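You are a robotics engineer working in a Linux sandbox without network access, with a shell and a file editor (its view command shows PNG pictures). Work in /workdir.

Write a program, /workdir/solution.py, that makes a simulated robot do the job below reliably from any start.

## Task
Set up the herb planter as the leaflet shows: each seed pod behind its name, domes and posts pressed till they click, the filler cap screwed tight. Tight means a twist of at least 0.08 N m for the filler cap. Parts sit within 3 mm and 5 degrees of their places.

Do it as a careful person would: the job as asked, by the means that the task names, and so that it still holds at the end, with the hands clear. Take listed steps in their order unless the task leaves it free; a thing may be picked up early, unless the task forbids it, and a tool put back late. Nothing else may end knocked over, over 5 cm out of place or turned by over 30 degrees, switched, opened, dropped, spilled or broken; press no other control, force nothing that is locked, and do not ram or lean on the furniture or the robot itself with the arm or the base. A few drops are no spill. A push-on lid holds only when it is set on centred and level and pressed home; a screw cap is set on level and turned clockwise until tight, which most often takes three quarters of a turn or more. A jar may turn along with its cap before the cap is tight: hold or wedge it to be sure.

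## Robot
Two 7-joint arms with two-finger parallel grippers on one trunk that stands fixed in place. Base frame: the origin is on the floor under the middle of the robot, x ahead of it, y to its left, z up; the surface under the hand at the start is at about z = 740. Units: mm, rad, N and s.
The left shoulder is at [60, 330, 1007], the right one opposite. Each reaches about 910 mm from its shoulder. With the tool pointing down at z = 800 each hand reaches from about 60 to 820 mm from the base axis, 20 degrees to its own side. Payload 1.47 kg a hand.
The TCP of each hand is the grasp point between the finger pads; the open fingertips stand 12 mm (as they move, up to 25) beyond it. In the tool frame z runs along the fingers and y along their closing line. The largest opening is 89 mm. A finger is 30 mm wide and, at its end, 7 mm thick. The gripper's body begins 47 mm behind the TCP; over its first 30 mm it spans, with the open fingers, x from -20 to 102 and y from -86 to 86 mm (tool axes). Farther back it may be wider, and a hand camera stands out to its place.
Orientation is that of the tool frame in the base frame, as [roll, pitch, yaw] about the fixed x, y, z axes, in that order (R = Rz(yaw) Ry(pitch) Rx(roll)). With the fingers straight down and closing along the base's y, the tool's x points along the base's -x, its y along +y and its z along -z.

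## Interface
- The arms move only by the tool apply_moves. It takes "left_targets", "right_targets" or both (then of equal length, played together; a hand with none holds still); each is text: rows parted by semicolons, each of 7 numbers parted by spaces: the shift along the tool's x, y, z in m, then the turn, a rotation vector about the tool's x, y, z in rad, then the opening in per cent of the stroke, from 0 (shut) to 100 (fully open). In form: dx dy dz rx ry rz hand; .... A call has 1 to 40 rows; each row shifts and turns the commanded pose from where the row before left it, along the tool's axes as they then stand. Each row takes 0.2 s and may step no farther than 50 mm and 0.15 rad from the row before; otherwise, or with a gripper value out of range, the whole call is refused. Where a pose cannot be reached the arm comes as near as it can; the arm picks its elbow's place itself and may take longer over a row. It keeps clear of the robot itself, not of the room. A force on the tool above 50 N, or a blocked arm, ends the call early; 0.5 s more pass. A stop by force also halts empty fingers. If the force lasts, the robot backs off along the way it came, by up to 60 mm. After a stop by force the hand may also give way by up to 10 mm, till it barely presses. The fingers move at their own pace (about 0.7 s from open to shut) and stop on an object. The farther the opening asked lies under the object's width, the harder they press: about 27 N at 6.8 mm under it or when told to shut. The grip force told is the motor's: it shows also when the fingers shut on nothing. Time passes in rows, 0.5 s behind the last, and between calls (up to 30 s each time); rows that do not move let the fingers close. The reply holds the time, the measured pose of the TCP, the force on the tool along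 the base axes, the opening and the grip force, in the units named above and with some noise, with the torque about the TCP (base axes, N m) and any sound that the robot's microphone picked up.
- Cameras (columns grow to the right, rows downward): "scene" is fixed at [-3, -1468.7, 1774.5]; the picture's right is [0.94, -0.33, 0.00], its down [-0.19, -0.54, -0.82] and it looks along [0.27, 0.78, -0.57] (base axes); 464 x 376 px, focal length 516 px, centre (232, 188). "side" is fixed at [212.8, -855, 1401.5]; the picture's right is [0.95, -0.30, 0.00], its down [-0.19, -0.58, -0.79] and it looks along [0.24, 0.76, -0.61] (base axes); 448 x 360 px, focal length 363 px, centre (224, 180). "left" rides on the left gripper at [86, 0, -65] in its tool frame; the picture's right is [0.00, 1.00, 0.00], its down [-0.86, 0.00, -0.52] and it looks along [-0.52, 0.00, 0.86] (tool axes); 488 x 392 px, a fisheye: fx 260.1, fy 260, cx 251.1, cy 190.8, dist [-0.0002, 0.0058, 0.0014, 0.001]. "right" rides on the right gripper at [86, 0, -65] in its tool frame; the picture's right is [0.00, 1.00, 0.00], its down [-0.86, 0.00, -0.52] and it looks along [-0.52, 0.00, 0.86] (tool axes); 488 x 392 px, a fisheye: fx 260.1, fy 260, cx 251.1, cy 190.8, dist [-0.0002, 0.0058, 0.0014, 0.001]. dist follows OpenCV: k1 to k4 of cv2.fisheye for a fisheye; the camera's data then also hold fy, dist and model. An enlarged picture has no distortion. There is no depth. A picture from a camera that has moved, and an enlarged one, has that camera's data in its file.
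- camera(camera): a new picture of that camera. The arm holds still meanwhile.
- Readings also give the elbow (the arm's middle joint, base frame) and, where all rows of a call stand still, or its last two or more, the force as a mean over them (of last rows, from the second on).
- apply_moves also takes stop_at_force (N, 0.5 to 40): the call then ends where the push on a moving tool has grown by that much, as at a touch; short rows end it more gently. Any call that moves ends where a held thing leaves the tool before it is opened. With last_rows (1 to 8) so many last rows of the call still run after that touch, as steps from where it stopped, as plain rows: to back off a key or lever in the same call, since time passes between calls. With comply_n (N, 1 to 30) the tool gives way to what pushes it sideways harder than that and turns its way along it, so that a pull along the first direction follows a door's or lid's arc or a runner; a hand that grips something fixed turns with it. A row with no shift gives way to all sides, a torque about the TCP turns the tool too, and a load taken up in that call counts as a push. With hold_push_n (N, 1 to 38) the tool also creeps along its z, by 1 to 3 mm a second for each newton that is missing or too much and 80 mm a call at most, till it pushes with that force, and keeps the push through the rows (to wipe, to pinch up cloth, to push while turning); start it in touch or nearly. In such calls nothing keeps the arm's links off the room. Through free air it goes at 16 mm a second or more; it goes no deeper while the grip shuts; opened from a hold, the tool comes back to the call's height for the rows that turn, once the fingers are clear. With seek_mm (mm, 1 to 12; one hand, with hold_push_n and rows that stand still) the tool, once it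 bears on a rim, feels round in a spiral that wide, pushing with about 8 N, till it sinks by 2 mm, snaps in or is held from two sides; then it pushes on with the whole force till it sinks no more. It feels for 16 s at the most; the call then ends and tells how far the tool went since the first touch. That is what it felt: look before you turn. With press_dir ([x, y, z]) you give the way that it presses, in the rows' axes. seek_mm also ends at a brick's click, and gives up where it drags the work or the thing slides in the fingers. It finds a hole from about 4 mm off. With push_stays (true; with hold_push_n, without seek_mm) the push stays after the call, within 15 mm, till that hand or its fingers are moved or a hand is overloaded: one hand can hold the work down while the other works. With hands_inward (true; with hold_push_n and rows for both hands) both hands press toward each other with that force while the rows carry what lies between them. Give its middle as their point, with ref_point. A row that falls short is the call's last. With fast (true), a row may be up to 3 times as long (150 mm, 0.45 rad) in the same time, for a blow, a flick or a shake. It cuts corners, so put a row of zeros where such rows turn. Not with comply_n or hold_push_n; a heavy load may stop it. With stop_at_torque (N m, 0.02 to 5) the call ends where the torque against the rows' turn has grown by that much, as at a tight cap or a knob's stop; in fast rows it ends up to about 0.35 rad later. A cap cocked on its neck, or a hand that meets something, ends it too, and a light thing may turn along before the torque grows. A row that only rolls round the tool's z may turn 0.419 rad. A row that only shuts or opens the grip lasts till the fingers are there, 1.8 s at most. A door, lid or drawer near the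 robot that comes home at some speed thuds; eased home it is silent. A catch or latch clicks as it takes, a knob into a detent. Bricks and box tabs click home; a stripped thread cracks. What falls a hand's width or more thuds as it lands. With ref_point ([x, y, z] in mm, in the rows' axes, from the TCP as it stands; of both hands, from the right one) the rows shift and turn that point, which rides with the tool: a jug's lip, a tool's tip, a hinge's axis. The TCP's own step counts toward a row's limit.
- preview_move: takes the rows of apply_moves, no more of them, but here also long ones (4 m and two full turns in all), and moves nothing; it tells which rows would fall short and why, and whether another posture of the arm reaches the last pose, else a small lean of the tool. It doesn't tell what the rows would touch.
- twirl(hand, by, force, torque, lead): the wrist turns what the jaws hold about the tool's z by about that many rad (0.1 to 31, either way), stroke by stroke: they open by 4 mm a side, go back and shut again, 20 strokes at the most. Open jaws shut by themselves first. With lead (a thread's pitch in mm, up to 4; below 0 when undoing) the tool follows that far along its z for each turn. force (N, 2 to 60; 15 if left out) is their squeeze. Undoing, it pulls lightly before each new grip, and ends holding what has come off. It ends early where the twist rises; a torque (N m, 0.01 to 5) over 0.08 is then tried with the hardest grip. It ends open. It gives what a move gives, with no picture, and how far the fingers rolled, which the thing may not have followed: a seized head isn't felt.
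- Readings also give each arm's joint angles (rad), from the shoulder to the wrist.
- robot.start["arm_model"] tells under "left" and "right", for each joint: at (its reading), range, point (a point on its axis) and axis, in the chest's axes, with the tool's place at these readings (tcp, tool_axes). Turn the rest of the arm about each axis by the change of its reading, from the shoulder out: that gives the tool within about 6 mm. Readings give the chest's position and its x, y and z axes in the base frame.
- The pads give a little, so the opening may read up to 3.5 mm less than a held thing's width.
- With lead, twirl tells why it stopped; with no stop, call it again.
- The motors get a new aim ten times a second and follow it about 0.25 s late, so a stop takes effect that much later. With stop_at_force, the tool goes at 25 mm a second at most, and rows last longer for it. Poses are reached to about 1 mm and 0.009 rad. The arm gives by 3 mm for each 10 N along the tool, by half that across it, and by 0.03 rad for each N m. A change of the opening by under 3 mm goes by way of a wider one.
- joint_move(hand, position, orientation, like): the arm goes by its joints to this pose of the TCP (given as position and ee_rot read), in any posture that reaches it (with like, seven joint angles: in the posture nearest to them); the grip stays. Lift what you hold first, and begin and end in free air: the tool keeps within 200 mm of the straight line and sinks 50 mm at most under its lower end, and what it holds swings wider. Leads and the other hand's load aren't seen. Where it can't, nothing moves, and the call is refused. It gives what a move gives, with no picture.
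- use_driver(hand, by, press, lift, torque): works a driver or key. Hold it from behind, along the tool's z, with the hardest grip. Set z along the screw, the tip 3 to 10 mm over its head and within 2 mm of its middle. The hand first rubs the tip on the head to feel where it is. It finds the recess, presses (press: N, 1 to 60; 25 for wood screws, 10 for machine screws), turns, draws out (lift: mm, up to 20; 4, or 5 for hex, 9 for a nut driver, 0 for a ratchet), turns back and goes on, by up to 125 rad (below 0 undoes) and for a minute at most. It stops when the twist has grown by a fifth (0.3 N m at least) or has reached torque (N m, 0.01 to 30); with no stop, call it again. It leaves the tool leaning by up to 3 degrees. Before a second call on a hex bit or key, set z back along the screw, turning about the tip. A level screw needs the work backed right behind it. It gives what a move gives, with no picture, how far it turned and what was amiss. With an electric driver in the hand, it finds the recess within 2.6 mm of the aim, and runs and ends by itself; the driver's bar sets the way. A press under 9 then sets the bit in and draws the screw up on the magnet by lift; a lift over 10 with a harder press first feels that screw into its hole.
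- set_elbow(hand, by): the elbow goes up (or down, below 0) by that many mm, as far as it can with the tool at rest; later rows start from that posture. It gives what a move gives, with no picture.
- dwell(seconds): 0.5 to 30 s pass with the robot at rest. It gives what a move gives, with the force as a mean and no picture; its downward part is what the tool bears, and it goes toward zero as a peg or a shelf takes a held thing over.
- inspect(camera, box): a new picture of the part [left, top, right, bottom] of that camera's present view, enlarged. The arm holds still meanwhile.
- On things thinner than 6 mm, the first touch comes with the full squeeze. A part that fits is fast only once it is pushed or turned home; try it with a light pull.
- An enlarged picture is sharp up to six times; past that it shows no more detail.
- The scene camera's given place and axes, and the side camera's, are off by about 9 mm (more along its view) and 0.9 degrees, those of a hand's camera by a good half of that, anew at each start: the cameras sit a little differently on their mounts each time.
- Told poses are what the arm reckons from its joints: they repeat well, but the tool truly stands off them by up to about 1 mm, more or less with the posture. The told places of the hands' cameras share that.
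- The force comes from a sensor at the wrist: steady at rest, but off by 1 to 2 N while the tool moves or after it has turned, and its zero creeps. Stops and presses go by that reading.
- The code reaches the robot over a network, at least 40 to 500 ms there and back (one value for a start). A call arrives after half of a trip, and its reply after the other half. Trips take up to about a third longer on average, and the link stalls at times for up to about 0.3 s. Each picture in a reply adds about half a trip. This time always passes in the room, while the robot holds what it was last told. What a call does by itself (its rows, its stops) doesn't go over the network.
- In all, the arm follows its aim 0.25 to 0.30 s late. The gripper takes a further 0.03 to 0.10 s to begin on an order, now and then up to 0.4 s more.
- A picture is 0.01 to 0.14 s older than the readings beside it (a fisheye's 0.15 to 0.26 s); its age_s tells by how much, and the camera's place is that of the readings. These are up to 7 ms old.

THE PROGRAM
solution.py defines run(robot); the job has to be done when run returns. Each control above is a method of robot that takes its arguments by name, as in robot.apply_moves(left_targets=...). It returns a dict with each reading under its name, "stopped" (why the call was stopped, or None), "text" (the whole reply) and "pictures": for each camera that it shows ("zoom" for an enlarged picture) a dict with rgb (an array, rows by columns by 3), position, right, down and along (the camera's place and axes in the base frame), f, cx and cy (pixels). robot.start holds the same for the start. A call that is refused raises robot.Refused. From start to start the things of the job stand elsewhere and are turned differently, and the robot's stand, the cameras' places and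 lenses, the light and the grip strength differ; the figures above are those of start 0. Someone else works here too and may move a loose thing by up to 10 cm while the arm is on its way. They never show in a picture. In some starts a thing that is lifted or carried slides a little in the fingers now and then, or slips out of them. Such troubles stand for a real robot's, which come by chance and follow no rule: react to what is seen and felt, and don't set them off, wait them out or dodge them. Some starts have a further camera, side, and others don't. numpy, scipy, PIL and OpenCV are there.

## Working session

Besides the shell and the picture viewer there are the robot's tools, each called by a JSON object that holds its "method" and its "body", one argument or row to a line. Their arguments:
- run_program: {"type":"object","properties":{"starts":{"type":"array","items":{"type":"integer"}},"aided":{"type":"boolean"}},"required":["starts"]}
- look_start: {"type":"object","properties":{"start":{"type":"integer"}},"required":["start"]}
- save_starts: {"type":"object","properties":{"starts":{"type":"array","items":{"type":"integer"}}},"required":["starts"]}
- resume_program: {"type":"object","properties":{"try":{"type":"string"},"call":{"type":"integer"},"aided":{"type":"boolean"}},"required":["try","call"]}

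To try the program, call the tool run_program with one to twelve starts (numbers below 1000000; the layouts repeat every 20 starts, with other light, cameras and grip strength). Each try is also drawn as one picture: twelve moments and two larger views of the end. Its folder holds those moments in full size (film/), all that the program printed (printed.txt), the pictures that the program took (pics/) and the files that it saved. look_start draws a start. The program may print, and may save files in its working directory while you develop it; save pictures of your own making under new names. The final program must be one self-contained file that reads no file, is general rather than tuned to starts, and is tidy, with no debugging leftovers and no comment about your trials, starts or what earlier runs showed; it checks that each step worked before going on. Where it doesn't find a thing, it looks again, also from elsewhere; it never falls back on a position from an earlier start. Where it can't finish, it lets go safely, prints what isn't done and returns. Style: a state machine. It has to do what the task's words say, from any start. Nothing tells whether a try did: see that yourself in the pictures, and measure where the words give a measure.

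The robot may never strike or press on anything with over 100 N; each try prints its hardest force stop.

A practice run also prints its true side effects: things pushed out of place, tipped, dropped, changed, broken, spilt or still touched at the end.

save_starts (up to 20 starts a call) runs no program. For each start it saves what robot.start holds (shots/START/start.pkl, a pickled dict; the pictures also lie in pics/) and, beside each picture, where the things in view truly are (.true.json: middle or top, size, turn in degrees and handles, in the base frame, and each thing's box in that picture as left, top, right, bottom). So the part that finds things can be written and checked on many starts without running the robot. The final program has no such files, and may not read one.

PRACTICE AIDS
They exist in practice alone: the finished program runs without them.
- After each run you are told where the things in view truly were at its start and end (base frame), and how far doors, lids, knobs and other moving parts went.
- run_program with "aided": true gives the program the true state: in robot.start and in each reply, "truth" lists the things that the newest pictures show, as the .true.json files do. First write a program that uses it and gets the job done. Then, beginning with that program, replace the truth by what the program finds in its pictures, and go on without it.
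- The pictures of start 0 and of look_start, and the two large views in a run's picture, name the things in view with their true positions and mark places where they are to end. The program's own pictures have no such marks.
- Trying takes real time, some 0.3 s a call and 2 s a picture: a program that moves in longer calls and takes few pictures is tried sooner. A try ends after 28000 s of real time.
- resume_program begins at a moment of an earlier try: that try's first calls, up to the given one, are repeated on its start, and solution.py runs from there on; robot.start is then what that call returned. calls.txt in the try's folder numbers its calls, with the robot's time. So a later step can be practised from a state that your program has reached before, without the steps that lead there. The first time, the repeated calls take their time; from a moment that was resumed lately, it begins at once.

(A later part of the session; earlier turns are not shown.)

```bash
cd /workdir/dev; cat src/d_scene.py; cat src/e_plan.py
```

```text
# ---------------------------------------------------------------- the table

STOCK = [("deck", DECK, 1), ("lamp bar", BAR, 1), ("leaflet", LEAFLET, 1), ("stand", STAND, 1), ("post", POST, 2),
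         *((herb + " pod", PODS[herb], 1) for herb in HERBS), ("net pot", POT, 5), ("filler cap", CAP, 1), ("dome", DOME, 5)]


class Scene:
    """What stands where: the tank, the parts seated in it, and the loose things around it."""

    def __init__(self, tank, views):
        self.tank = Thing("tank", TANK, tank)
        self.table = tank[2, 3]
        self.edges = table_edges(views, self.table)
        self.seated, self.loose = [], []

    def things(self, without=None):
        return [thing for thing in (self.tank, *self.seated, *self.loose) if thing is not without]

    def named(self, name):
        return [thing for thing in self.loose if thing.name == name]

    def missing(self):
        """The things that are neither seated nor known to be on the table: name, shape and how many."""
        names = [thing.name for thing in self.things()]
        return [(name, shape, count - names.count(name)) for name, shape, count in STOCK if names.count(name) < count]

    def blockers(self, thing=None, extra=()):
        """What may hide a thing."""
        return [*(other for other in self.things(thing) if other.shape is not DOME), *extra]

    def witnesses(self, views, thing):
        """The nearest few pictures that show a good part of a thing."""
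        def share(view):
            points = thing.shape.edges(place(inverse(thing.pose), view.eye), 0.02)[0]
            return view.sees(place(thing.pose, points), self.blockers(thing)).mean() if len(points) else 0.0

        return sorted((view for view in views if share(view) > 0.4),
                      key=lambda view: np.linalg.norm(view.eye - thing.position))[:4]

    def holder(self, thing):
        """The stand, if the thing is a post in it."""
        stands = self.named("stand") if thing.shape is POST and tilt(thing.pose) < 0.05 else []
        return next((stand for stand in stands if np.linalg.norm(stand.position - thing.position) < 40), None)

    def move(self, thing, pose):
        """Puts a thing at a pose, along with what is joined to it."""
        assembly = [self.tank, *self.seated]
        joined = assembly if thing in assembly else [thing, *(post for post in self.loose if self.holder(post) is thing)]
        motion = pose @ inverse(thing.pose)
        for other in joined:
            other.pose = motion @ other.pose

    def fit(self, views, thing, freedoms, extra=()):
        return fit_outline(views, thing.shape, thing.pose, freedoms, self.blockers(thing, extra))

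    def follow(self, views, guide, extra=()):
        """Corrects the planter's place by the little that one of its parts is seen to be off."""
        shape = TANK_MOUTHS if guide is self.tank else guide.shape
        fit = fit_outline(views, shape, guide.pose, [Freedom(X, 5, 2.0), Freedom(Y, 5, 2.0)], self.blockers(guide, extra))
        if fit.quality < 0.45:
            raise Trouble(f"the {guide.name} is not where it was")
        self.move(guide, fit.pose)

    def locate_tank(self, views, extra=()):
        """Finds the tank again, wherever it stands."""
        tank, before, fits = self.tank, self.tank.pose, []
        for guess in (before, *itertools.islice(candidates(views, TANK, self.table, extra), 2)):
            self.move(tank, guess)
            fits.append(self.fit(views, tank, resting(TANK, guess, 14, 1.0), extra))
        best = max(fits, key=lambda fit: fit.support)
        found = best.quality > 0.55 and best.count > 100
        moved = np.abs(place(best.pose, TANK.points) - place(before, TANK.points)).max() > 2
        self.move(tank, best.pose if moved and found else before)
        if not found:
            raise Trouble("the tank cannot be made out")

    def overlaps(self, thing):
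        """Whether a standing thing would be inside another one."""
        low = thing.shape.low * 0.6 if thing.shape is not LEAFLET else np.array([0, -150, 0])
        points = place(thing.pose, np.linspace(low * Y, -low * Y, 9))
        for other in self.things(thing):
            local = place(inverse(other.pose), points)[:, :2]
            if ((local > other.shape.low[:2] - 3) & (local < other.shape.high[:2] + 3)).all(1).any():
                return True
        return False

    def search(self, views, name, shape, count, least=0.35):
        """Adds the `count` likeliest things of a shape that stand upright where they are kept."""
        if shape is POST:
            posts = (Thing(name, POST, stand.pose @ frame((0, y, 4))) for stand in self.named("stand") for y in STAND_YS)
            self.loose += [post for post in posts if self.fit(views, post, resting(POST, post.pose, 2)).quality > 0.35
                           and all(np.linalg.norm(post.position - other.position) > 8 for other in self.loose)][:count]
            return
        rated = []
        guesses = (Thing(name, shape, pose) for pose in candidates(views, shape, self.table, self.blockers())
                   if overhang(self.edges, pose[None, :3, 3]) < 15)
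        for thing in itertools.islice((thing for thing in guesses if not self.overlaps(thing)), count + 3):
            witnesses = self.witnesses(views, thing)
            for search in (45, 45) if shape is LEAFLET else (8,) if shape.round else (14,):
                fit = self.fit(witnesses, thing, resting(shape, thing.pose, search))
                thing.pose = fit.pose
            rated.append((fit.quality - 0.2 / max(len(witnesses), 1), thing))
        for rating, thing in sorted(rated, key=lambda entry: -entry[0]):
            if rating > least and count and not self.overlaps(thing):
                self.loose.append(thing)
                count -= 1

    def evidence(self, views, thing, unseen):
        """From 0 to 1, how well the pictures show a thing in its place; `unseen` if that place is hidden."""
        witnesses = self.witnesses(views, thing)
        return self.fit(witnesses, thing, [Freedom(X, 0, 1.5), Freedom(Y, 0, 1.5)]).quality if witnesses else unseen

    def review(self, views):
        """Forgets the loose things that the pictures no longer show in their places."""
        self.loose = [thing for thing in self.loose if self.evidence(views, thing, 1) > (0.2 if thing.shape is LEAFLET else 0.4)]

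    def sightings(self, views, shape):
        """Spots with a shape's colour that nothing known accounts for, the likeliest first."""
        grid = plan_grid(5.0, self.table + np.array([9, 28, 52, 78, 100]))
        seen = presence(views, grid, shape.pieces[0].colour, self.things(), self.edges)
        seen[seen > 0] *= self.gaps(grid[seen > 0]) < shape.radius + 5
        size = 1.3 if shape.round else 4.0
        score = gaussian_filter(seen, (size, size, 0)) - gaussian_filter(seen, (4 + 2 * size, 4 + 2 * size, 0))
        while score.max() > 0.05:
            spot = peak = grid[np.unravel_index(score.argmax(), score.shape)]
            peaks = np.maximum(score - 0.3 * score.max(), 0) * (np.abs(grid[..., 2] - spot[2]) < 1)
            for _ in range(4):
                weight = peaks * (np.linalg.norm(grid - spot, axis=-1) < shape.radius)
                spot = np.tensordot(weight, grid, 3) / weight.sum()
            yield spot
            for centre in (peak, spot):
                score[np.linalg.norm((grid - centre)[..., :2], axis=-1) < 12 + 0.7 * shape.radius] = 0

    def gaps(self, points, without=None):
        """How far each point is from the table and the things on it; below zero inside them."""
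        gaps = points[:, 2] - self.table
        for other in self.things(without):
            local = place(inverse(other.pose), points)
            for piece in other.shape.pieces:
                gaps = np.minimum(gaps, (local @ piece.planes[:, :3].T + piece.planes[:, 3]).max(1))
        return gaps

    def can_lie(self, thing):
        """Whether a thing rests on something other than the leaflet, and is not sunk into it as only an upright part may be."""
        gaps = self.gaps(surface_points([thing]), *self.named("leaflet"))
        alike = (other for other in self.things() if other.shape is thing.shape)
        return (gaps.min() < 6 and thing.corners[:, 2].min() > self.table - 4
                and (tilt(thing.pose) < 0.5 or np.mean(gaps < -2.5) < 0.12)
                and all(np.linalg.norm(other.middle - thing.middle) > 12 for other in alike))

    def identify(self, views, name, shape, spot, guesses=()):
        """The thing of a shape that close pictures show at a spot, however it lies; None if they show none."""
        blockers, fits = self.blockers(), []
        standing = [pose for height in ((0, 65) if shape.round else (0, 30, 65, 105)) if shape is not POST
                    for pose in itertools.islice(candidates(views, shape, self.table + height, blockers), 12)
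                    if np.hypot(*(pose[:2, 3] - spot[:2])) < max(30, 0.7 * shape.radius)]
        for pose in (*guesses, *standing[:8], *rough_poses(views, shape, spot, self.table, self.things(), self.edges)):
            for search in (14, 6, 2) if shape.round else (30, 8, 2):
                fit = fit_outline(views, shape, pose, tumbling(shape, pose, search), blockers)
                pose = fit.pose
            if fit.quality > 0.5 and self.can_lie(Thing(name, shape, pose)) and (shape is not DOME or lid_is_up(views, pose)):
                fits.append(fit)
        if not fits:
            return None
        best = max(fits, key=lambda fit: fit.support)
        thing = Thing(name, shape, best.pose)
        if tilt(thing.pose) < 0.15:
            level = frame(thing.middle, Z * heading(thing.pose)) @ frame(-shape.middle)
            fit = fit_outline(views, shape, level, [*resting(shape, level, 3), Freedom(Z, 2)], blockers)
            if fit.quality > best.quality - 0.08:
                thing.pose = fit.pose
                thing.pose[2, 3] = self.table if fit.pose[2, 3] < self.table + 3 else fit.pose[2, 3]
                return thing
        if shape.round:
            thing.pose = thing.pose @ frame(turn=Z * math.atan2(thing.pose[2, 1], thing.pose[2, 0]))
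        return thing

    def free_spots(self, views, radius):
        """Points of the table that are bare for some way around."""
        grid = plan_grid(10.0, [self.table])
        bare = np.uint8(bareness(views, grid, ())[..., 0] > 0.6)
        return grid[10 * cv2.distanceTransform(bare, cv2.DIST_L2, 5) > radius][:, 0]

    def read_tags(self, views):
        """The herbs whose names stand on the tank's front, from left to right."""
        votes = np.zeros((len(SLOT_YS), len(HERBS)))
        for view in views:
            if place(inverse(self.tank.pose), view.eye)[0] < TANK.low[0] - 40:
                for slot, middle in enumerate(SLOT_YS):
                    spots = place(self.tank.pose, [(TANK.low[0], middle + y, TAG_HEIGHT + z)
                                                   for y in range(-20, 21, 2) for z in range(-10, 11, 2)])
                    tones = view.sample(view.tones, view.pixels(spots)[None])[0]
                    votes[slot] += [(likeness(tones, herb) * view.sees(spots)).mean() for herb in HERBS]
        slots, herbs = linear_sum_assignment(-votes)
        if votes[slots, herbs].min() < 0.04:
            raise Trouble("the names on the tank cannot be made out")
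        return [HERBS[herb] for herb in herbs]


# ---------------------------------------------------------------- jobs and grips

@dataclass(frozen=True)
class Kind:
    """How a kind of part is held and seated. Heights count from the part's underside."""
    width: float        # between the fingers
    tips: float         # height of the fingertips
    hold: float         # height of the middle of the grip
    seat: float         # height of the underside above the table, once it is seated
    entry: float        # how far it sinks into or over what takes it
    low_width: float    # the same for a second grip, which leaves the first one free for the other hand
    low_holds: tuple
    sinks: bool = False     # the fingertips must stay above what takes it, and it drops the last of the way
    clicks: bool = False
    leans: tuple = (0.0, 0.15, -0.15, 0.3, -0.3, 0.45)

    @property
    def fastens(self):
        return self.clicks or self is CAP_KIND


CAP_KIND = Kind(33.6, 3.5, 10.0, 60.5, 10.5, 33.6, (-3.0,), leans=(0.0,))
DECK_KIND = Kind(58.0, 7.5, 12.5, 54.0, 6.0, 58.0, (-1.0,), leans=(0.0,))
POT_KIND = Kind(46.6, 35.0, 43.5, 27.6, 42.4, 30.0, (13.0,), sinks=True)
POD_KIND = Kind(26.7, 49.0, 56.0, 30.5, 51.0, 25.0, (20.0,), sinks=True)
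DOME_KIND = Kind(46.6, 8.0, 18.0, 73.0, 8.5, 46.6, (12.0,), clicks=True)
POST_KIND = Kind(16.0, 132.0, 148.0, POST_SEAT, 28.0, 16.0, (80.0, 45.0, 115.0, 12.0), clicks=True)
BAR_KIND = Kind(48.0, 4.0, 13.0, 196.0, 14.0, 48.0, (1.0,))

SPARE = 14.0        # how much wider than a part the fingers open
TIGHT = 1.0         # the least room that they need beside other things
HOVER = 68.0        # a lift that takes the fingers or a part over the loose parts
DRAGS = (35.0, -35.0, 20.0, -20.0)      # sideways shifts that may let the fingers in beside a long part
TURNS = np.radians(np.arange(0, 360, 15))


@dataclass(eq=False)
class Job:
    """A part and its spot: in the axes of the part of the job `base`, or else of the tank."""
    name: str
    kind: Kind
    spot: tuple
    base: "Job" = None
    part: Thing = None
    fastened: bool = False


def list_jobs(herbs):
    deck = Job("deck", DECK_KIND, (TROUGH_X, 0))
    pots = [Job("net pot", POT_KIND, (0, y), deck) for y in SLOT_YS]
    pods = [Job(herb + " pod", POD_KIND, (0, 0), pot) for herb, pot in zip(herbs, pots)]
    domes = [Job("dome", DOME_KIND, (0, 0), pot) for pot in pots]
    posts = [Job("post", POST_KIND, (TROUGH_X, y)) for y in POST_YS]
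    return [Job("filler cap", CAP_KIND, NECK), deck, *pots, *pods, *domes, *posts, Job("lamp bar", BAR_KIND, (TROUGH_X, 0))]


@dataclass
class Plan:
    """A way to take a part. Grips are poses of a hand in the part's axes.

    The part goes straight to its seat; or through the other hand, which takes it by `next_grip`; or first `aside`;
    or the shut fingers only `drag` it into the open.
    """
    merit: float
    job: Job
    arm: Arm
    part: Thing
    grip: np.ndarray
    width: float
    next_grip: np.ndarray = None
    aside: bool = False
    drag: np.ndarray = None


def grip_pose(kind, yaw, lean):
    tips = kind.tips + (0 if kind.sinks else 16 * abs(math.sin(lean)))
    return hand_pose((0, 0, kind.hold), yaw, lean) @ frame(Z * ((kind.hold - tips) / math.cos(lean) - fingertip(kind.width)))


def grip_yaws(part):
    return TURNS if part.shape.round else TURNS[[6, 18]]


def lowest_tip(pose, width):
    return place(pose, [(x, y * (width / 2 + 7.5), fingertip(width)) for x in (-16, 16) for y in (-1, 1)])[:, 2].min()


def drop_height(kind, grip):
    """The last of a part's way down, which is left to its weight because the fingers have no room."""
    return max(kind.entry + 2 - lowest_tip(grip, kind.width), 0) if kind.sinks else 0.0


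def elbow_room(arm, pose, width, points):
    """How much wider than a part the fingers best open, and the room that they then have."""
    for spare in (SPARE, 10.0, 6.0):
        room = arm.clearance(pose, width + spare, points)
        if room > 3:
            break
    return spare, room


def comfort(arm, pose, width, points, least=-np.inf):
    """How well a hand can work at a pose and rise from it; not at all with less room than `least`."""
    raised = shifted(pose, Z * HOVER)
    if not (arm.reaches(pose) and arm.reaches(raised)):
        return -np.inf
    spare, room = elbow_room(arm, pose, width, points)
    if room < least:
        return -np.inf
    span, roll, _ = arm.posture(raised)
    return (min(room, 12) - 8 * max(3 - room, 0) - 2 * (SPARE - spare)
            - 0.1 * max(span - 590, 0) - 0.5 * roll ** 2 - 10 * (math.pi - tilt(pose)))


class Planner:
    """Works out which hand takes a part, and how."""

    def __init__(self, scene, arms):
        self.scene, self.arms = scene, arms

    def base(self, job):
        return job.base.part if job.base else self.scene.tank

    def seat(self, job, turn=0.0):
        tank = self.scene.tank
        x, y, _ = place(self.base(job).pose, (*job.spot, 0))
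        return frame((x, y, tank.position[2] + job.kind.seat), Z * (heading(tank.pose) + turn))

    def is_seated(self, job, part):
        corners = place(inverse(self.seat(job)), part.corners)
        off = np.abs([corners.min(0) - part.shape.low, corners.max(0) - part.shape.high])
        return tilt(part.pose) < 0.09 and off.max() < 3.5

    def level(self, job, part):
        """A seated part's pose, rid of any error in its height and tilt."""
        return frame((*part.middle[:2], self.seat(job)[2, 3]), Z * (heading(self.scene.tank.pose)
                     + wrap(2 * (heading(part.pose) - heading(self.scene.tank.pose))) / 2 * (not part.shape.round)))

    def under(self, jobs, part):
        """The job on whose seat a part already stands, if there is one."""
        for job in jobs:
            off = part.position - self.seat(job)[:3, 3]
            if job.name == part.name and tilt(part.pose) < 0.1 and np.hypot(*off[:2]) < 3 and off[2] < job.kind.entry - 1:
                return job
        return None

    def seatings(self, job, part, arm, grip):
        """The turns at the seat that a hand may choose for a part held by a grip, and their merits."""
        kind = job.kind
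        near = surface_points(thing for thing in self.scene.things(part) if kind not in (CAP_KIND, DECK_KIND)
                              and not (kind.sinks and thing is self.base(job)))
        turns = TURNS - hand_yaw(grip) if part.shape.round else np.array([0, math.pi])
        poses = [shifted(self.seat(job, turn), Z * drop_height(kind, grip)) @ grip for turn in turns]
        across = 3 * np.abs(np.sin(turns + hand_yaw(grip))) * (kind is not CAP_KIND)
        return turns, across + [comfort(arm, pose, kind.width, near) for pose in poses]

    def direct(self, job, part, arm):
        """Plans that take a more or less upright part straight to its seat."""
        kind, near = job.kind, surface_points(self.scene.things(part))
        for lean, rise in [*((lean, 0) for lean in kind.leans), (0, 4)] if tilt(part.pose) < 0.9 else ():
            grips = [shifted(grip_pose(kind, yaw, lean), Z * rise) for yaw in grip_yaws(part)]
            merits = [comfort(arm, part.pose @ grip, kind.width, near, TIGHT) - 60 * abs((part.pose @ grip)[2, 1]) - 3 * rise
                      if lowest_tip(part.pose @ grip, kind.width) > self.scene.table + 1 else -np.inf for grip in grips]
            if max(merits) > -np.inf:
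                giving = self.seatings(job, part, arm, grips[0])[1].max()
                yield from (Plan(merit + giving, job, arm, part, grip, kind.width) for merit, grip in zip(merits, grips))
                if max(merits) + giving > 18 - 20 * abs(lean):
                    return

    def from_above(self, part, arm, width, holds, turns, offsets=(0,)):
        """Grips of a part that lies any way, the best first. The fingers shut on a point at one of the heights `holds`."""
        near, found = surface_points(self.scene.things(part)), []
        for hold, turn, lean, offset in itertools.product(holds, turns, TURNS, offsets):
            grip = frame(Z * hold, turn) @ frame(turn=Y * lean) @ frame((offset, 0, 9 - fingertip(width)))
            pose = part.pose @ grip
            if pose[2, 2] > -0.8 or abs(pose[2, 1]) > 0.3:
                continue
            least = max(self.scene.table + 2.5 - lowest_tip(pose, width), 0) / -pose[2, 2]
            for back in (back for back in (least, least + 4) if back < 5.5):
                merit = comfort(arm, pose @ frame(-Z * back), width, near, TIGHT)
                if merit > -np.inf and box_distance(place(frame(Z * back) @ inverse(grip), part.shape.surface),
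                                                    gripper_boxes(min(width + SPARE, STROKE))) > 2:
                    merit -= 30 * abs(pose[2, 1]) + 0.5 * abs(offset) + 3 * holds.index(hold)
                    found.append((merit, grip @ frame(-Z * back)))
                    break
        return sorted(found, key=lambda way: -way[0])

    def handovers(self, job, part, arm):
        """Plans that take a part by its lower end and hand it over to the other hand."""
        kind, taker, yaws = job.kind, next(other for other in self.arms if other is not arm), grip_yaws(part)
        giving = self.seatings(job, part, taker, grip_pose(kind, yaws[0], 0))[1].max()
        if tilt(part.pose) > 0.9:       # a hand that cannot reach the seat can still stand the part up on the table
            giving = max(giving, -20)
        offsets = (0,) if part.shape.round else (-40, 40)
        for merit, grip in self.from_above(part, arm, kind.low_width, kind.low_holds, yaws[:, None] * Z, offsets)[:12]:
            if giving > -np.inf and (next_grip := self.next_grip(kind, part, arm, taker, grip)) is not None:
                yield Plan(merit + min(giving, 0) - 15, job, arm, part, grip, kind.low_width, next_grip)

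    def asides(self, job, part, arm, penalty=50):
        """Plans that only move a part to a free spot, held across or by its top and bottom."""
        kind, height, across = job.kind, part.shape.height, grip_yaws(part)[:, None] * Z
        offsets = (0,) if part.shape.round else (0, -30, 30, -60, 60)
        ways = [(kind.width, (kind.tips + 9,), across, offsets), (kind.low_width, kind.low_holds, across, offsets)]
        if height < STROKE - SPARE:
            ways.append((height, (height / 2,), TURNS[[6, 18], None] * X, (0, -8, 8) if part.shape.round else (-30, 30)))
        for width, *way in ways:
            for merit, grip in self.from_above(part, arm, width, *way)[:4]:
                yield Plan(merit - penalty, job, arm, part, grip, width, aside=True)

    def drags(self, job, part, arm, penalty=50, points=None):
        """Plans that press the shut fingers on a long, flat part and draw it away from the points, or from tall things."""
        scene, top = self.scene, part.corners[:, 2].max()
        if part.shape.radius < 80 or top > scene.table + 25:
            return
        across = unit(np.cross(part.pose[:3, np.argmax(part.shape.high - part.shape.low)], Z))
        poses = [hand_pose((*part.middle[:2], top + fingertip(0)), yaw) for yaw in TURNS]
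        near = surface_points(scene.things(part))
        offsets = (near[near[:, 2] > top + 10] if points is None else points) - part.middle
        for drag in np.outer(DRAGS, across):
            gain = np.linalg.norm(offsets - drag, axis=1).min() - np.linalg.norm(offsets, axis=1).min()
            if (gain > 6 and scene.gaps(surface_points([part]) + drag + 5 * Z, part).min() > 0
                    and overhang(scene.edges, (part.middle + drag)[None]) < -20):
                for pose in poses:
                    merit = min(comfort(arm, shifted(pose, share * drag), -6, near, TIGHT) for share in (0, 1))
                    if merit > -np.inf:
                        merit += 0.2 * gain - 10 * abs(across @ pose[:3, 1]) * part.shape.round - penalty
                        yield Plan(merit, job, arm, part, inverse(part.pose) @ pose, 0.0, drag=drag)

    @staticmethod
    def offered(arm, grip, height=1020.0):
        """The pose of a part that a hand holds out level toward the other hand."""
        poses = [hand_pose((440, 0, height), arm.sign * lean, lean) @ inverse(grip) for lean in (math.pi / 2, -math.pi / 2)]
        return poses[1] if poses[1][2, 2] > poses[0][2, 2] + 0.3 else poses[0]

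    def next_grip(self, kind, part, giver, taker, grip):
        """The grip by which the taker can best take a part from the giver, if there is one."""
        hand = place(grip, gripper_shape(round(kind.low_width) + 10).surface)
        hand = np.vstack([hand, place(grip, gripper_shape(round(kind.low_width)).surface)])
        offered, rated = self.offered(giver, grip), []
        for yaw, rise in itertools.product(grip_yaws(part), (0, 5)):
            next_grip = shifted(grip_pose(kind, yaw, 0), Z * rise)
            pose = offered @ next_grip
            if taker.reaches(pose) and pose[2, 2] < 0.3 and taker.sign * pose[1, 2] < 0.35:
                gap = box_distance(place(inverse(next_grip), hand), gripper_boxes(kind.width) + gripper_boxes(kind.width + SPARE))
                if gap > 2.5:
                    rated.append((min(gap, 8) - rise - taker.posture(pose)[1] ** 2, next_grip))
        return max(rated, key=lambda way: way[0])[1] if rated else None

    def takings(self, job, part):
        """Plans that take a part: straight to its seat if that goes well enough."""
        found = [plan for arm in self.arms for plan in self.direct(job, part, arm) if plan.merit > -np.inf]
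        if max((plan.merit for plan in found), default=-np.inf) < -15:
            for arm, way in itertools.product(self.arms, (self.handovers, self.asides, self.drags)):
                found += way(job, part, arm)
        return found

    def clearings(self, jobs, part):
        """Plans that make room round a hemmed-in part by moving a neighbour away."""
        points, found = surface_points([part]), []
        for arm, other, job in itertools.product(self.arms, self.scene.loose, {job.name: job for job in jobs}.values()):
            if other is not part and other.name == job.name and (gap := other.distance(points)) < 45:
                found += [*self.asides(job, other, arm, 65 + gap), *self.drags(job, other, arm, 65 + gap, points)]
        return found

    def free_pose(self, plan, views):
        """A pose on the bare table for a held part: as it lay, but tipped toward upright if it was long and on edge.

        The upright cap goes on the ledge behind the trough instead, where both hands reach it.
        """
        arm, shape, lying, near = plan.arm, plan.part.shape, plan.part.pose, surface_points(self.scene.things())
        if shape is CAP and tilt(lying) < 0.1:
            poses = (self.scene.tank.pose @ frame((NECK[0], 0, TANK_TOP), Z * turn) for turn in TURNS)
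            return max(poses, key=lambda pose: comfort(arm, pose @ inverse(arm.load.pose), plan.width, near))
        if not shape.round and abs(lying[2, 2]) < 0.6:
            lying = frame(turn=0.6 * unit(np.cross(lying[:3, 2], Z))) @ lying
        wanted = place(self.scene.tank.pose, (0, plan.job.spot[1], 0))
        for room in (35, 15):
            spots = sorted(self.scene.free_spots(views, room + 20), key=lambda spot: np.linalg.norm(spot - wanted))
            for spot, turn in itertools.product(spots[::3], TURNS[::2]):
                part = Thing(plan.part.name, shape, frame(turn=Z * turn) @ lying)
                part.pose = shifted(part.pose, spot - (*part.middle[:2], part.corners[:, 2].min()))
                hand = part.pose @ inverse(arm.load.pose)
                if (overhang(self.scene.edges, part.corners).max() < -10 and comfort(arm, hand, plan.width, near[:0]) > 0
                        and arm.clearance(hand, plan.width + SPARE, near, arm.load) > room):
                    return part.pose
        raise Trouble("there is no room to put it down")
```

```bash
cd /workdir/dev; cat src/a_shapes.py
```

```text
"""Sets up the herb planter in the leaflet's order: filler cap, deck, net pots, seed pods, domes, posts, lamp bar.

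The hand cameras are calibrated on the tank and on the fingers. Parts are found by their colour and measured by
fitting their outlines. A state machine takes each part through find, pick, carry, seat and check. After a setback it
looks the table over again; a part that has toppled is stood up by way of the other hand, and one that is hemmed in is
first given room.
Units are mm, rad and N; poses are 4 x 4 matrices.
"""
import itertools
import math
from contextlib import suppress
from dataclasses import dataclass, field
from functools import cache, cached_property

import cv2
import numpy as np
from scipy.ndimage import gaussian_filter, map_coordinates
from scipy.optimize import least_squares, linear_sum_assignment
from scipy.spatial import ConvexHull
from scipy.spatial.transform import Rotation

X, Y, Z = np.eye(3)
HANDS = ("right", "left")


class Trouble(Exception):
    """A step did not go as it should."""


# ---------------------------------------------------------------- poses

def frame(position=(0, 0, 0), turn=(0, 0, 0)):
    pose = np.eye(4)
    pose[:3, :3] = Rotation.from_rotvec(turn).as_matrix()
    pose[:3, 3] = position
    return pose


def inverse(pose):
    return np.linalg.inv(pose)


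def place(pose, points):
    return np.asarray(points, float) @ pose[:3, :3].T + pose[:3, 3]


def shifted(pose, shift):
    return frame(shift) @ pose


def turned(pose, turn, pivot):
    return frame(pivot, turn) @ frame(-pivot) @ pose


def unit(vectors):
    return vectors / (np.linalg.norm(vectors, axis=-1, keepdims=True) + 1e-12)


def wrap(angle):
    return (angle + math.pi) % math.tau - math.pi


def heading(pose):
    return math.atan2(pose[1, 0], pose[0, 0])


def tilt(pose):
    return math.acos(np.clip(pose[2, 2], -1, 1))


def turn_between(first, second):
    """The rotation vector, in the first pose's axes, that leads to the second."""
    return Rotation.from_matrix(first[:3, :3].T @ second[:3, :3]).as_rotvec()


# ---------------------------------------------------------------- shapes

# A colour is its red, green and blue relative to the table's, then the least and most light that falls on it.
COLOURS = {
    "white": (2.16, 1.93, 2.14, 0.72, 1.2),
    "paper": (1.80, 1.60, 1.78, 0.55, 1.3),
    "slate": (0.87, 0.82, 0.95, 0.55, 1.25),
    "black": (0.37, 0.34, 0.39, 0.1, 1.45),
    "peat": (0.42, 0.33, 0.35, 0.2, 1.4),
    "finger": (0.42, 0.38, 0.42, 0.1, 1.3),
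    "wood": (1.58, 1.20, 1.02, 0.5, 1.25),
    "metal": (1.10, 1.00, 1.10, 0.6, 2.4),
    "clear": (1.65, 1.66, 1.90, 0.9, 1.1),
    "teal": (0.66, 1.25, 1.48, 0.5, 1.25),
    "basil": (0.90, 1.37, 0.90, 0.55, 1.25),
    "sage": (1.15, 0.74, 1.49, 0.55, 1.25),
    "thyme": (1.95, 1.50, 0.62, 0.55, 1.25),
    "mint": (0.70, 1.03, 1.80, 0.55, 1.25),
    "chives": (1.80, 0.64, 0.68, 0.55, 1.25),
}
HERBS = ("basil", "sage", "thyme", "mint", "chives")


class Piece:
    """A convex solid of one colour."""

    def __init__(self, points, colour):
        hull = ConvexHull(points)
        self.colour = colour
        self.points = hull.points[hull.vertices]
        self.middle = self.points.mean(0)
        self.radius = np.linalg.norm(self.points - self.middle, axis=1).max()
        self.planes = np.unique(hull.equations.round(6), axis=0)
        face, corner = np.nonzero(hull.neighbors > np.arange(len(hull.neighbors))[:, None])
        self.sides = hull.equations[np.stack([face, hull.neighbors[face, corner]])]
        self.ends = hull.points[[hull.simplices[face, (corner + k) % 3] for k in (1, 2)]]

    def outline(self, eye, grain):
        """Points of the silhouette, about an angle `grain` apart, with their tangents and outward directions."""
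        facing = self.sides[..., :3] @ eye + self.sides[..., 3] > 0
        first, second = self.ends[:, facing[0] != facing[1]]
        span = np.linalg.norm(unit(first - eye) - unit(second - eye), axis=1)
        marks = np.concatenate([[0], np.cumsum(span)])
        along = np.arange(grain / 2, marks[-1], grain)
        edge = np.searchsorted(marks, along) - 1
        share = ((along - marks[edge]) / span[edge])[:, None]
        points = first[edge] + share * (second - first)[edge]
        tangents = unit(second - first)[edge]
        outward = unit(np.cross(tangents, points - eye))
        return points, tangents, outward * np.sign(((points - self.middle) * outward).sum(1))[:, None]

    def entry(self, eye, points):
        """Where the ray to each point enters the solid, as a share of the way to it; infinite where it misses."""
        rays = points - eye
        result = np.full(len(points), np.inf)
        toward = self.middle - eye
        near = toward @ toward - (rays @ toward) ** 2 / (rays * rays).sum(1) < self.radius ** 2
        if not near.any():
            return result
        slope = rays[near] @ self.planes[:, :3].T + 1e-12
        share = -(self.planes[:, :3] @ eye + self.planes[:, 3]) / slope
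        enter = np.where(slope < 0, share, -np.inf).max(1)
        leave = np.where(slope > 0, share, np.inf).min(1)
        result[near] = np.where((enter < leave) & (leave > 0), enter, np.inf)
        return result


def block(xs, ys, zs, colour, bevel=0.0):
    corners = np.array(list(itertools.product(xs, ys, zs)), float)
    inward = -bevel * np.sign(corners - corners.mean(0))
    return Piece(np.vstack([corners + inward * (1 - axis) for axis in np.eye(3)]), colour)


def ring(radius, middle, count=40):
    angles = np.arange(count) * math.tau / count
    return np.stack([np.cos(angles), np.sin(angles), 0 * angles], 1) * radius + middle


def lathe(profile, colour, at=(0, 0)):
    """A round solid from (height, radius) pairs."""
    return Piece(np.vstack([ring(radius, (*at, height)) for height, radius in profile]), colour)


@dataclass(eq=False)
class Shape:
    """Solids, and holes (radius, middle) in their level faces. The origin is the middle of the underside."""
    pieces: list
    holes: list = field(default_factory=list)
    outlined: bool = True

    def __post_init__(self):
        self.points = np.vstack([piece.points for piece in self.pieces])
        self.low, self.high = self.points.min(0), self.points.max(0)
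        self.height = self.high[2]
        self.middle, self.radius = (self.low + self.high) / 2, np.linalg.norm(self.high - self.low) / 2
        self.round = abs(self.high[0] - self.high[1]) < 1

    @cached_property
    def surface(self):
        """Points spread over the surface, to measure distances from."""
        spacing = 4.0 if (self.high - self.low).max() < 100 else 7.0
        found = []
        for piece in self.pieces:
            for a, b, c in piece.points[ConvexHull(piece.points).simplices]:
                shares = np.linspace(0, 1, 2 + int(max(np.linalg.norm([b - a, c - a, c - b], axis=1)) / spacing))
                u, v = (share.reshape(-1, 1) for share in np.meshgrid(shares, shares))
                found.append((a + u * (b - a) + v * (c - a))[(u + v <= 1).ravel()])
        points = np.vstack(found)
        points = points[np.argsort(-points[:, 2], kind="stable")]
        return points[np.unique(np.floor(points / spacing), axis=0, return_index=True)[1]]

    @cached_property
    def shadows(self):
        """The holes, as dark discs."""
        return Shape([lathe([(z - 1, radius + 2), (z, radius + 2)], "black", (x, y)) for radius, (x, y, z) in self.holes])

    def edges(self, eye, grain):
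        """The edges seen from `eye`: points, tangents, outward directions and the colours just inside."""
        found = []
        for piece in self.pieces if self.outlined else ():
            points, tangents, outward = piece.outline(eye, grain)
            seen = np.ones(len(points), bool)
            for other in self.pieces:
                if other is not piece:
                    limit = np.inf if other.colour == piece.colour else 1
                    seen &= other.entry(eye, points + 0.6 * outward) >= limit
            found.append((points[seen], tangents[seen], outward[seen], [piece.colour] * seen.sum()))
        for radius, middle in self.holes:
            count = int(math.tau * radius / (grain * np.linalg.norm(eye - middle))) + 8
            points = ring(radius, middle, count)
            outward = unit(middle - points)
            seen = ((outward * unit(eye - points)).sum(1) < 0.2) & ((eye[2] > middle[2]) == (middle[2] > 0))
            found.append((points[seen], np.cross(Z, outward)[seen], outward[seen],
                          [self.pieces[0].colour] * seen.sum()))
        return [np.concatenate([part[k] for part in found]) for k in range(4)]


# The tank's x runs from its name tags to its back, its y to the left.
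TANK_TOP = 60.0
TROUGH_X = -20.66
NECK = (34.3, -115.0)
NECK_TOP = 70.9
POST_YS = (-172.0, 172.0)
SLOT_YS = (120.0, 60.0, 0.0, -60.0, -120.0)
TAG_HEIGHT = 40.0
STAND_YS = (-28.0, 28.0)
POST_SEAT, POST_SHOULDER = 32.0, 164.0

TANK = Shape([block((-55, 14), (-186, 186), (0, TANK_TOP), "white", 0.2),
              block((13, 55), (-186, 186), (0, TANK_TOP), "white", 0.9),
              lathe([(TANK_TOP - 1, 12.2), (NECK_TOP - 1, 12.2), (NECK_TOP, 11.2)], "white", NECK)],
             [(8.4, (TROUGH_X, y, TANK_TOP)) for y in POST_YS] + [(8.55, (*NECK, NECK_TOP))])
DECK = Shape([block((-29, 29), (-154, 154), (0, 16), "slate")], [(17.3, (0, y, 16)) for y in SLOT_YS])
BAR = Shape([block((-24, 24), (-186, 186), (13, 20), "wood", 1.0), block((-24, 24), (-186, 186), (0, 13), "metal")])
STAND = Shape([block((-23.4, 23.4), (-51.6, 51.6), (0, 33.3), "wood", 0.3)])
TANK_MOUTHS = Shape(TANK.pieces, TANK.holes, outlined=False)
POST = Shape([lathe([(0, 6.5), (2, 8), (POST_SHOULDER, 8)], "metal"),
              lathe([(POST_SHOULDER, 5.6), (175.5, 5.6), (178, 4.0)], "metal")])
SEATED_POSTS = Shape([Piece(piece.points + (TROUGH_X, y, POST_SEAT), "metal") for y in POST_YS for piece in POST.pieces])
CAP = Shape([lathe([(0, 16.8), (15, 16.8)], "teal")], [(13.0, (0, 0, 0))])
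POT = Shape([lathe([(0, 11.8), (4, 12.9), (42.4, 16.5)], "black"), lathe([(42.4, 23.3), (45.2, 23.3)], "black"),
             lathe([(45.2, 19.5), (52.3, 19.5), (54, 18)], "black")])
PODS = {herb: Shape([lathe([(47, 13.35), (62, 13.35), (63, 12.4)], herb),
                     lathe([(0, 8.6), (2, 9.7), (42, 13.2), (47, 13.2)], "peat")]) for herb in HERBS}
DOME = Shape([lathe([(0, 23.3), (26.3, 23.3), (29.2, 21), (31, 15)], "clear")])
LEAFLET = Shape([Piece([(x + dx, y, z) for x, z in ((0, 1), (146, 266)) for dx in (0, 2) for y in (-210, 210)], "paper")])


@dataclass(eq=False)
class Thing:
    name: str
    shape: Shape
    pose: np.ndarray

    @property
    def position(self):
        return self.pose[:3, 3]

    @property
    def middle(self):
        return place(self.pose, self.shape.middle)

    @property
    def corners(self):
        return place(self.pose, self.shape.points)

    def distance(self, points):
        """How near the points come to the box round the thing."""
        return box_distance(place(inverse(self.pose), points), [np.transpose([self.shape.low, self.shape.high])])


def box_distance(points, boxes):
    """The least signed distance of any point from any box."""
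    if not len(points):
        return np.inf
    first, second = np.float32(boxes).T[..., None]
    beyond = np.abs(np.ascontiguousarray(points.T, np.float32)[:, None] - (first + second) / 2) - np.abs(second - first) / 2
    return float((np.linalg.norm(np.maximum(beyond, 0), axis=0) + np.minimum(beyond.max(0), 0)).min())


def surface_points(things):
    return np.vstack([np.zeros((0, 3)), *(place(thing.pose, thing.shape.surface) for thing in things)])


def fingertip(width):
    """How far the fingertips stand beyond the TCP: they swing on links."""
    return math.sqrt(55 ** 2 - (width / 2 - 8.5) ** 2) - 29.75


def gripper_boxes(width):
    """The hand as boxes (x, y and z ranges) in the tool frame."""
    half, tip = width / 2, fingertip(width)
    knuckle = 52 + 0.77 * half
    boxes = [((-26, 26), (-52, 52), (-85, -47)), ((-57, 40), (-52, 52), (-150, -83)),
             ((72, 108), (-16, 16), (-95, -54)), ((35, 80), (-8, 8), (-128, -88))]
    for side in (-1, 1):
        boxes += [((-16, 16), (side * half, side * (half + 7.5)), (tip - 16, tip)),
                  ((-16, 16), (side * half, side * (half + 12.5)), (tip - 42, tip - 16)),
                  ((-19, 19), (side * (half - 3), side * (half + 24)), (tip - 58, tip - 38)),
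                  ((-10, 10), (side * (half + 20), side * (1.2 * half + 24)), (tip - 58, tip - 51)),
                  ((-10, 10), (side * 45, side * knuckle), (-90, tip - 58))]
    return boxes


@cache
def gripper_shape(width):
    return Shape([block(*box, "finger") for box in gripper_boxes(width)])


def finger_edges(width):
    """Points on the fingers' straight edges as the hand's camera sees them, in the form of Shape.edges."""
    half, tip = width / 2, fingertip(width)
    found = []
    for side in (-1, 1):
        for first, second, outward in (((-14.3, half, tip - 7), (-14.3, half, tip - 34), -X),
                                       ((-10, half, tip - 1.4), (10, half, tip - 1.4), Z),
                                       ((16, half + 7, tip - 4), (16, half + 7, tip - 13), Y),
                                       ((16, half + 8.1, tip - 19), (16, half + 8.1, tip - 34), Y)):
            points = np.linspace(first, second, 14) * (1, side, 1)
            found.append((points, np.tile(unit(points[-1] - points[0]), (14, 1)),
                          np.tile(outward * (1, side, 1), (14, 1)), ["finger"] * 14))
    return [np.concatenate([part[k] for part in found]) for k in range(4)]
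```

```bash
cd /workdir/dev; cat sh.py; cat calls.py; ls /workdir; ls /workdir/runs 2>/dev/null | tail -20
```

```text
# sh.py RUN k,k,k ... raw pictures
from replay import *
ims=[]
for a in range(1,len(sys.argv),2):
    R=Fake(sys.argv[a])
    for k in map(int,sys.argv[a+1].split(',')):
        while R.log[k][0] not in('camera','inspect'): k+=1
        im=R.log[k][2]['pictures'][R.log[k][1]['camera'] if R.log[k][0]=='camera' else 'zoom']['rgb']; im=cv2.resize(im,(int(330*im.shape[1]/im.shape[0]),330),interpolation=cv2.INTER_AREA)[:,:410].copy()
        im=np.uint8(255*(im/255.)**.8); cv2.putText(im,'%s %d'%(sys.argv[a][-2:],k),(3,14),0,.5,(255,255,0),1,cv2.LINE_AA); ims.append(im)
save(ims,4)
from replay import *
R=Fake(sys.argv[1]); k0,k1=int(sys.argv[2]),int(sys.argv[3])
for k,(n,a,r) in enumerate(R.log):
    if not k0<=k<=k1: continue
    if isinstance(r,str): print(k,n,'REFUSED',r); continue
    if n in('camera','inspect'): print(k,n,a); continue
    h=a.get('hand') or ('left' if 'left_targets' in a else 'right'); rows=a.get(h+'_targets','')
    extra=[l for l in r['text'].split('\n') if not l.startswith(('left','right','chest','time','stopped'))]
    print(k,n[:6],h[0],'t%.0f'%r['time'],rows.count(';')+1,{q:w for q,w in a.items() if 'targets' not in q and q!='hand'} or '',r[h+'_position'],r[h+'_ee_rot'],'w',r[h+'_gripper_width'],'g',r[h+'_grasp_force'],'F',r[h+'_ft_force'],'Tz',r[h+'_wrist_torque'][2],(r['stopped'] or '')[:75],extra or '')
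__pycache__
dev
pics
runs
shots
solution.py
start0
026_start72
026_start73
026_start74
026_start75
026_start76
026_start77
026_start78
026_start79
027_start80
027_start81
027_start82
027_start83
027_start84
027_start85
027_start86
027_start87
027_start88
027_start89
027_start90
027_start91
```

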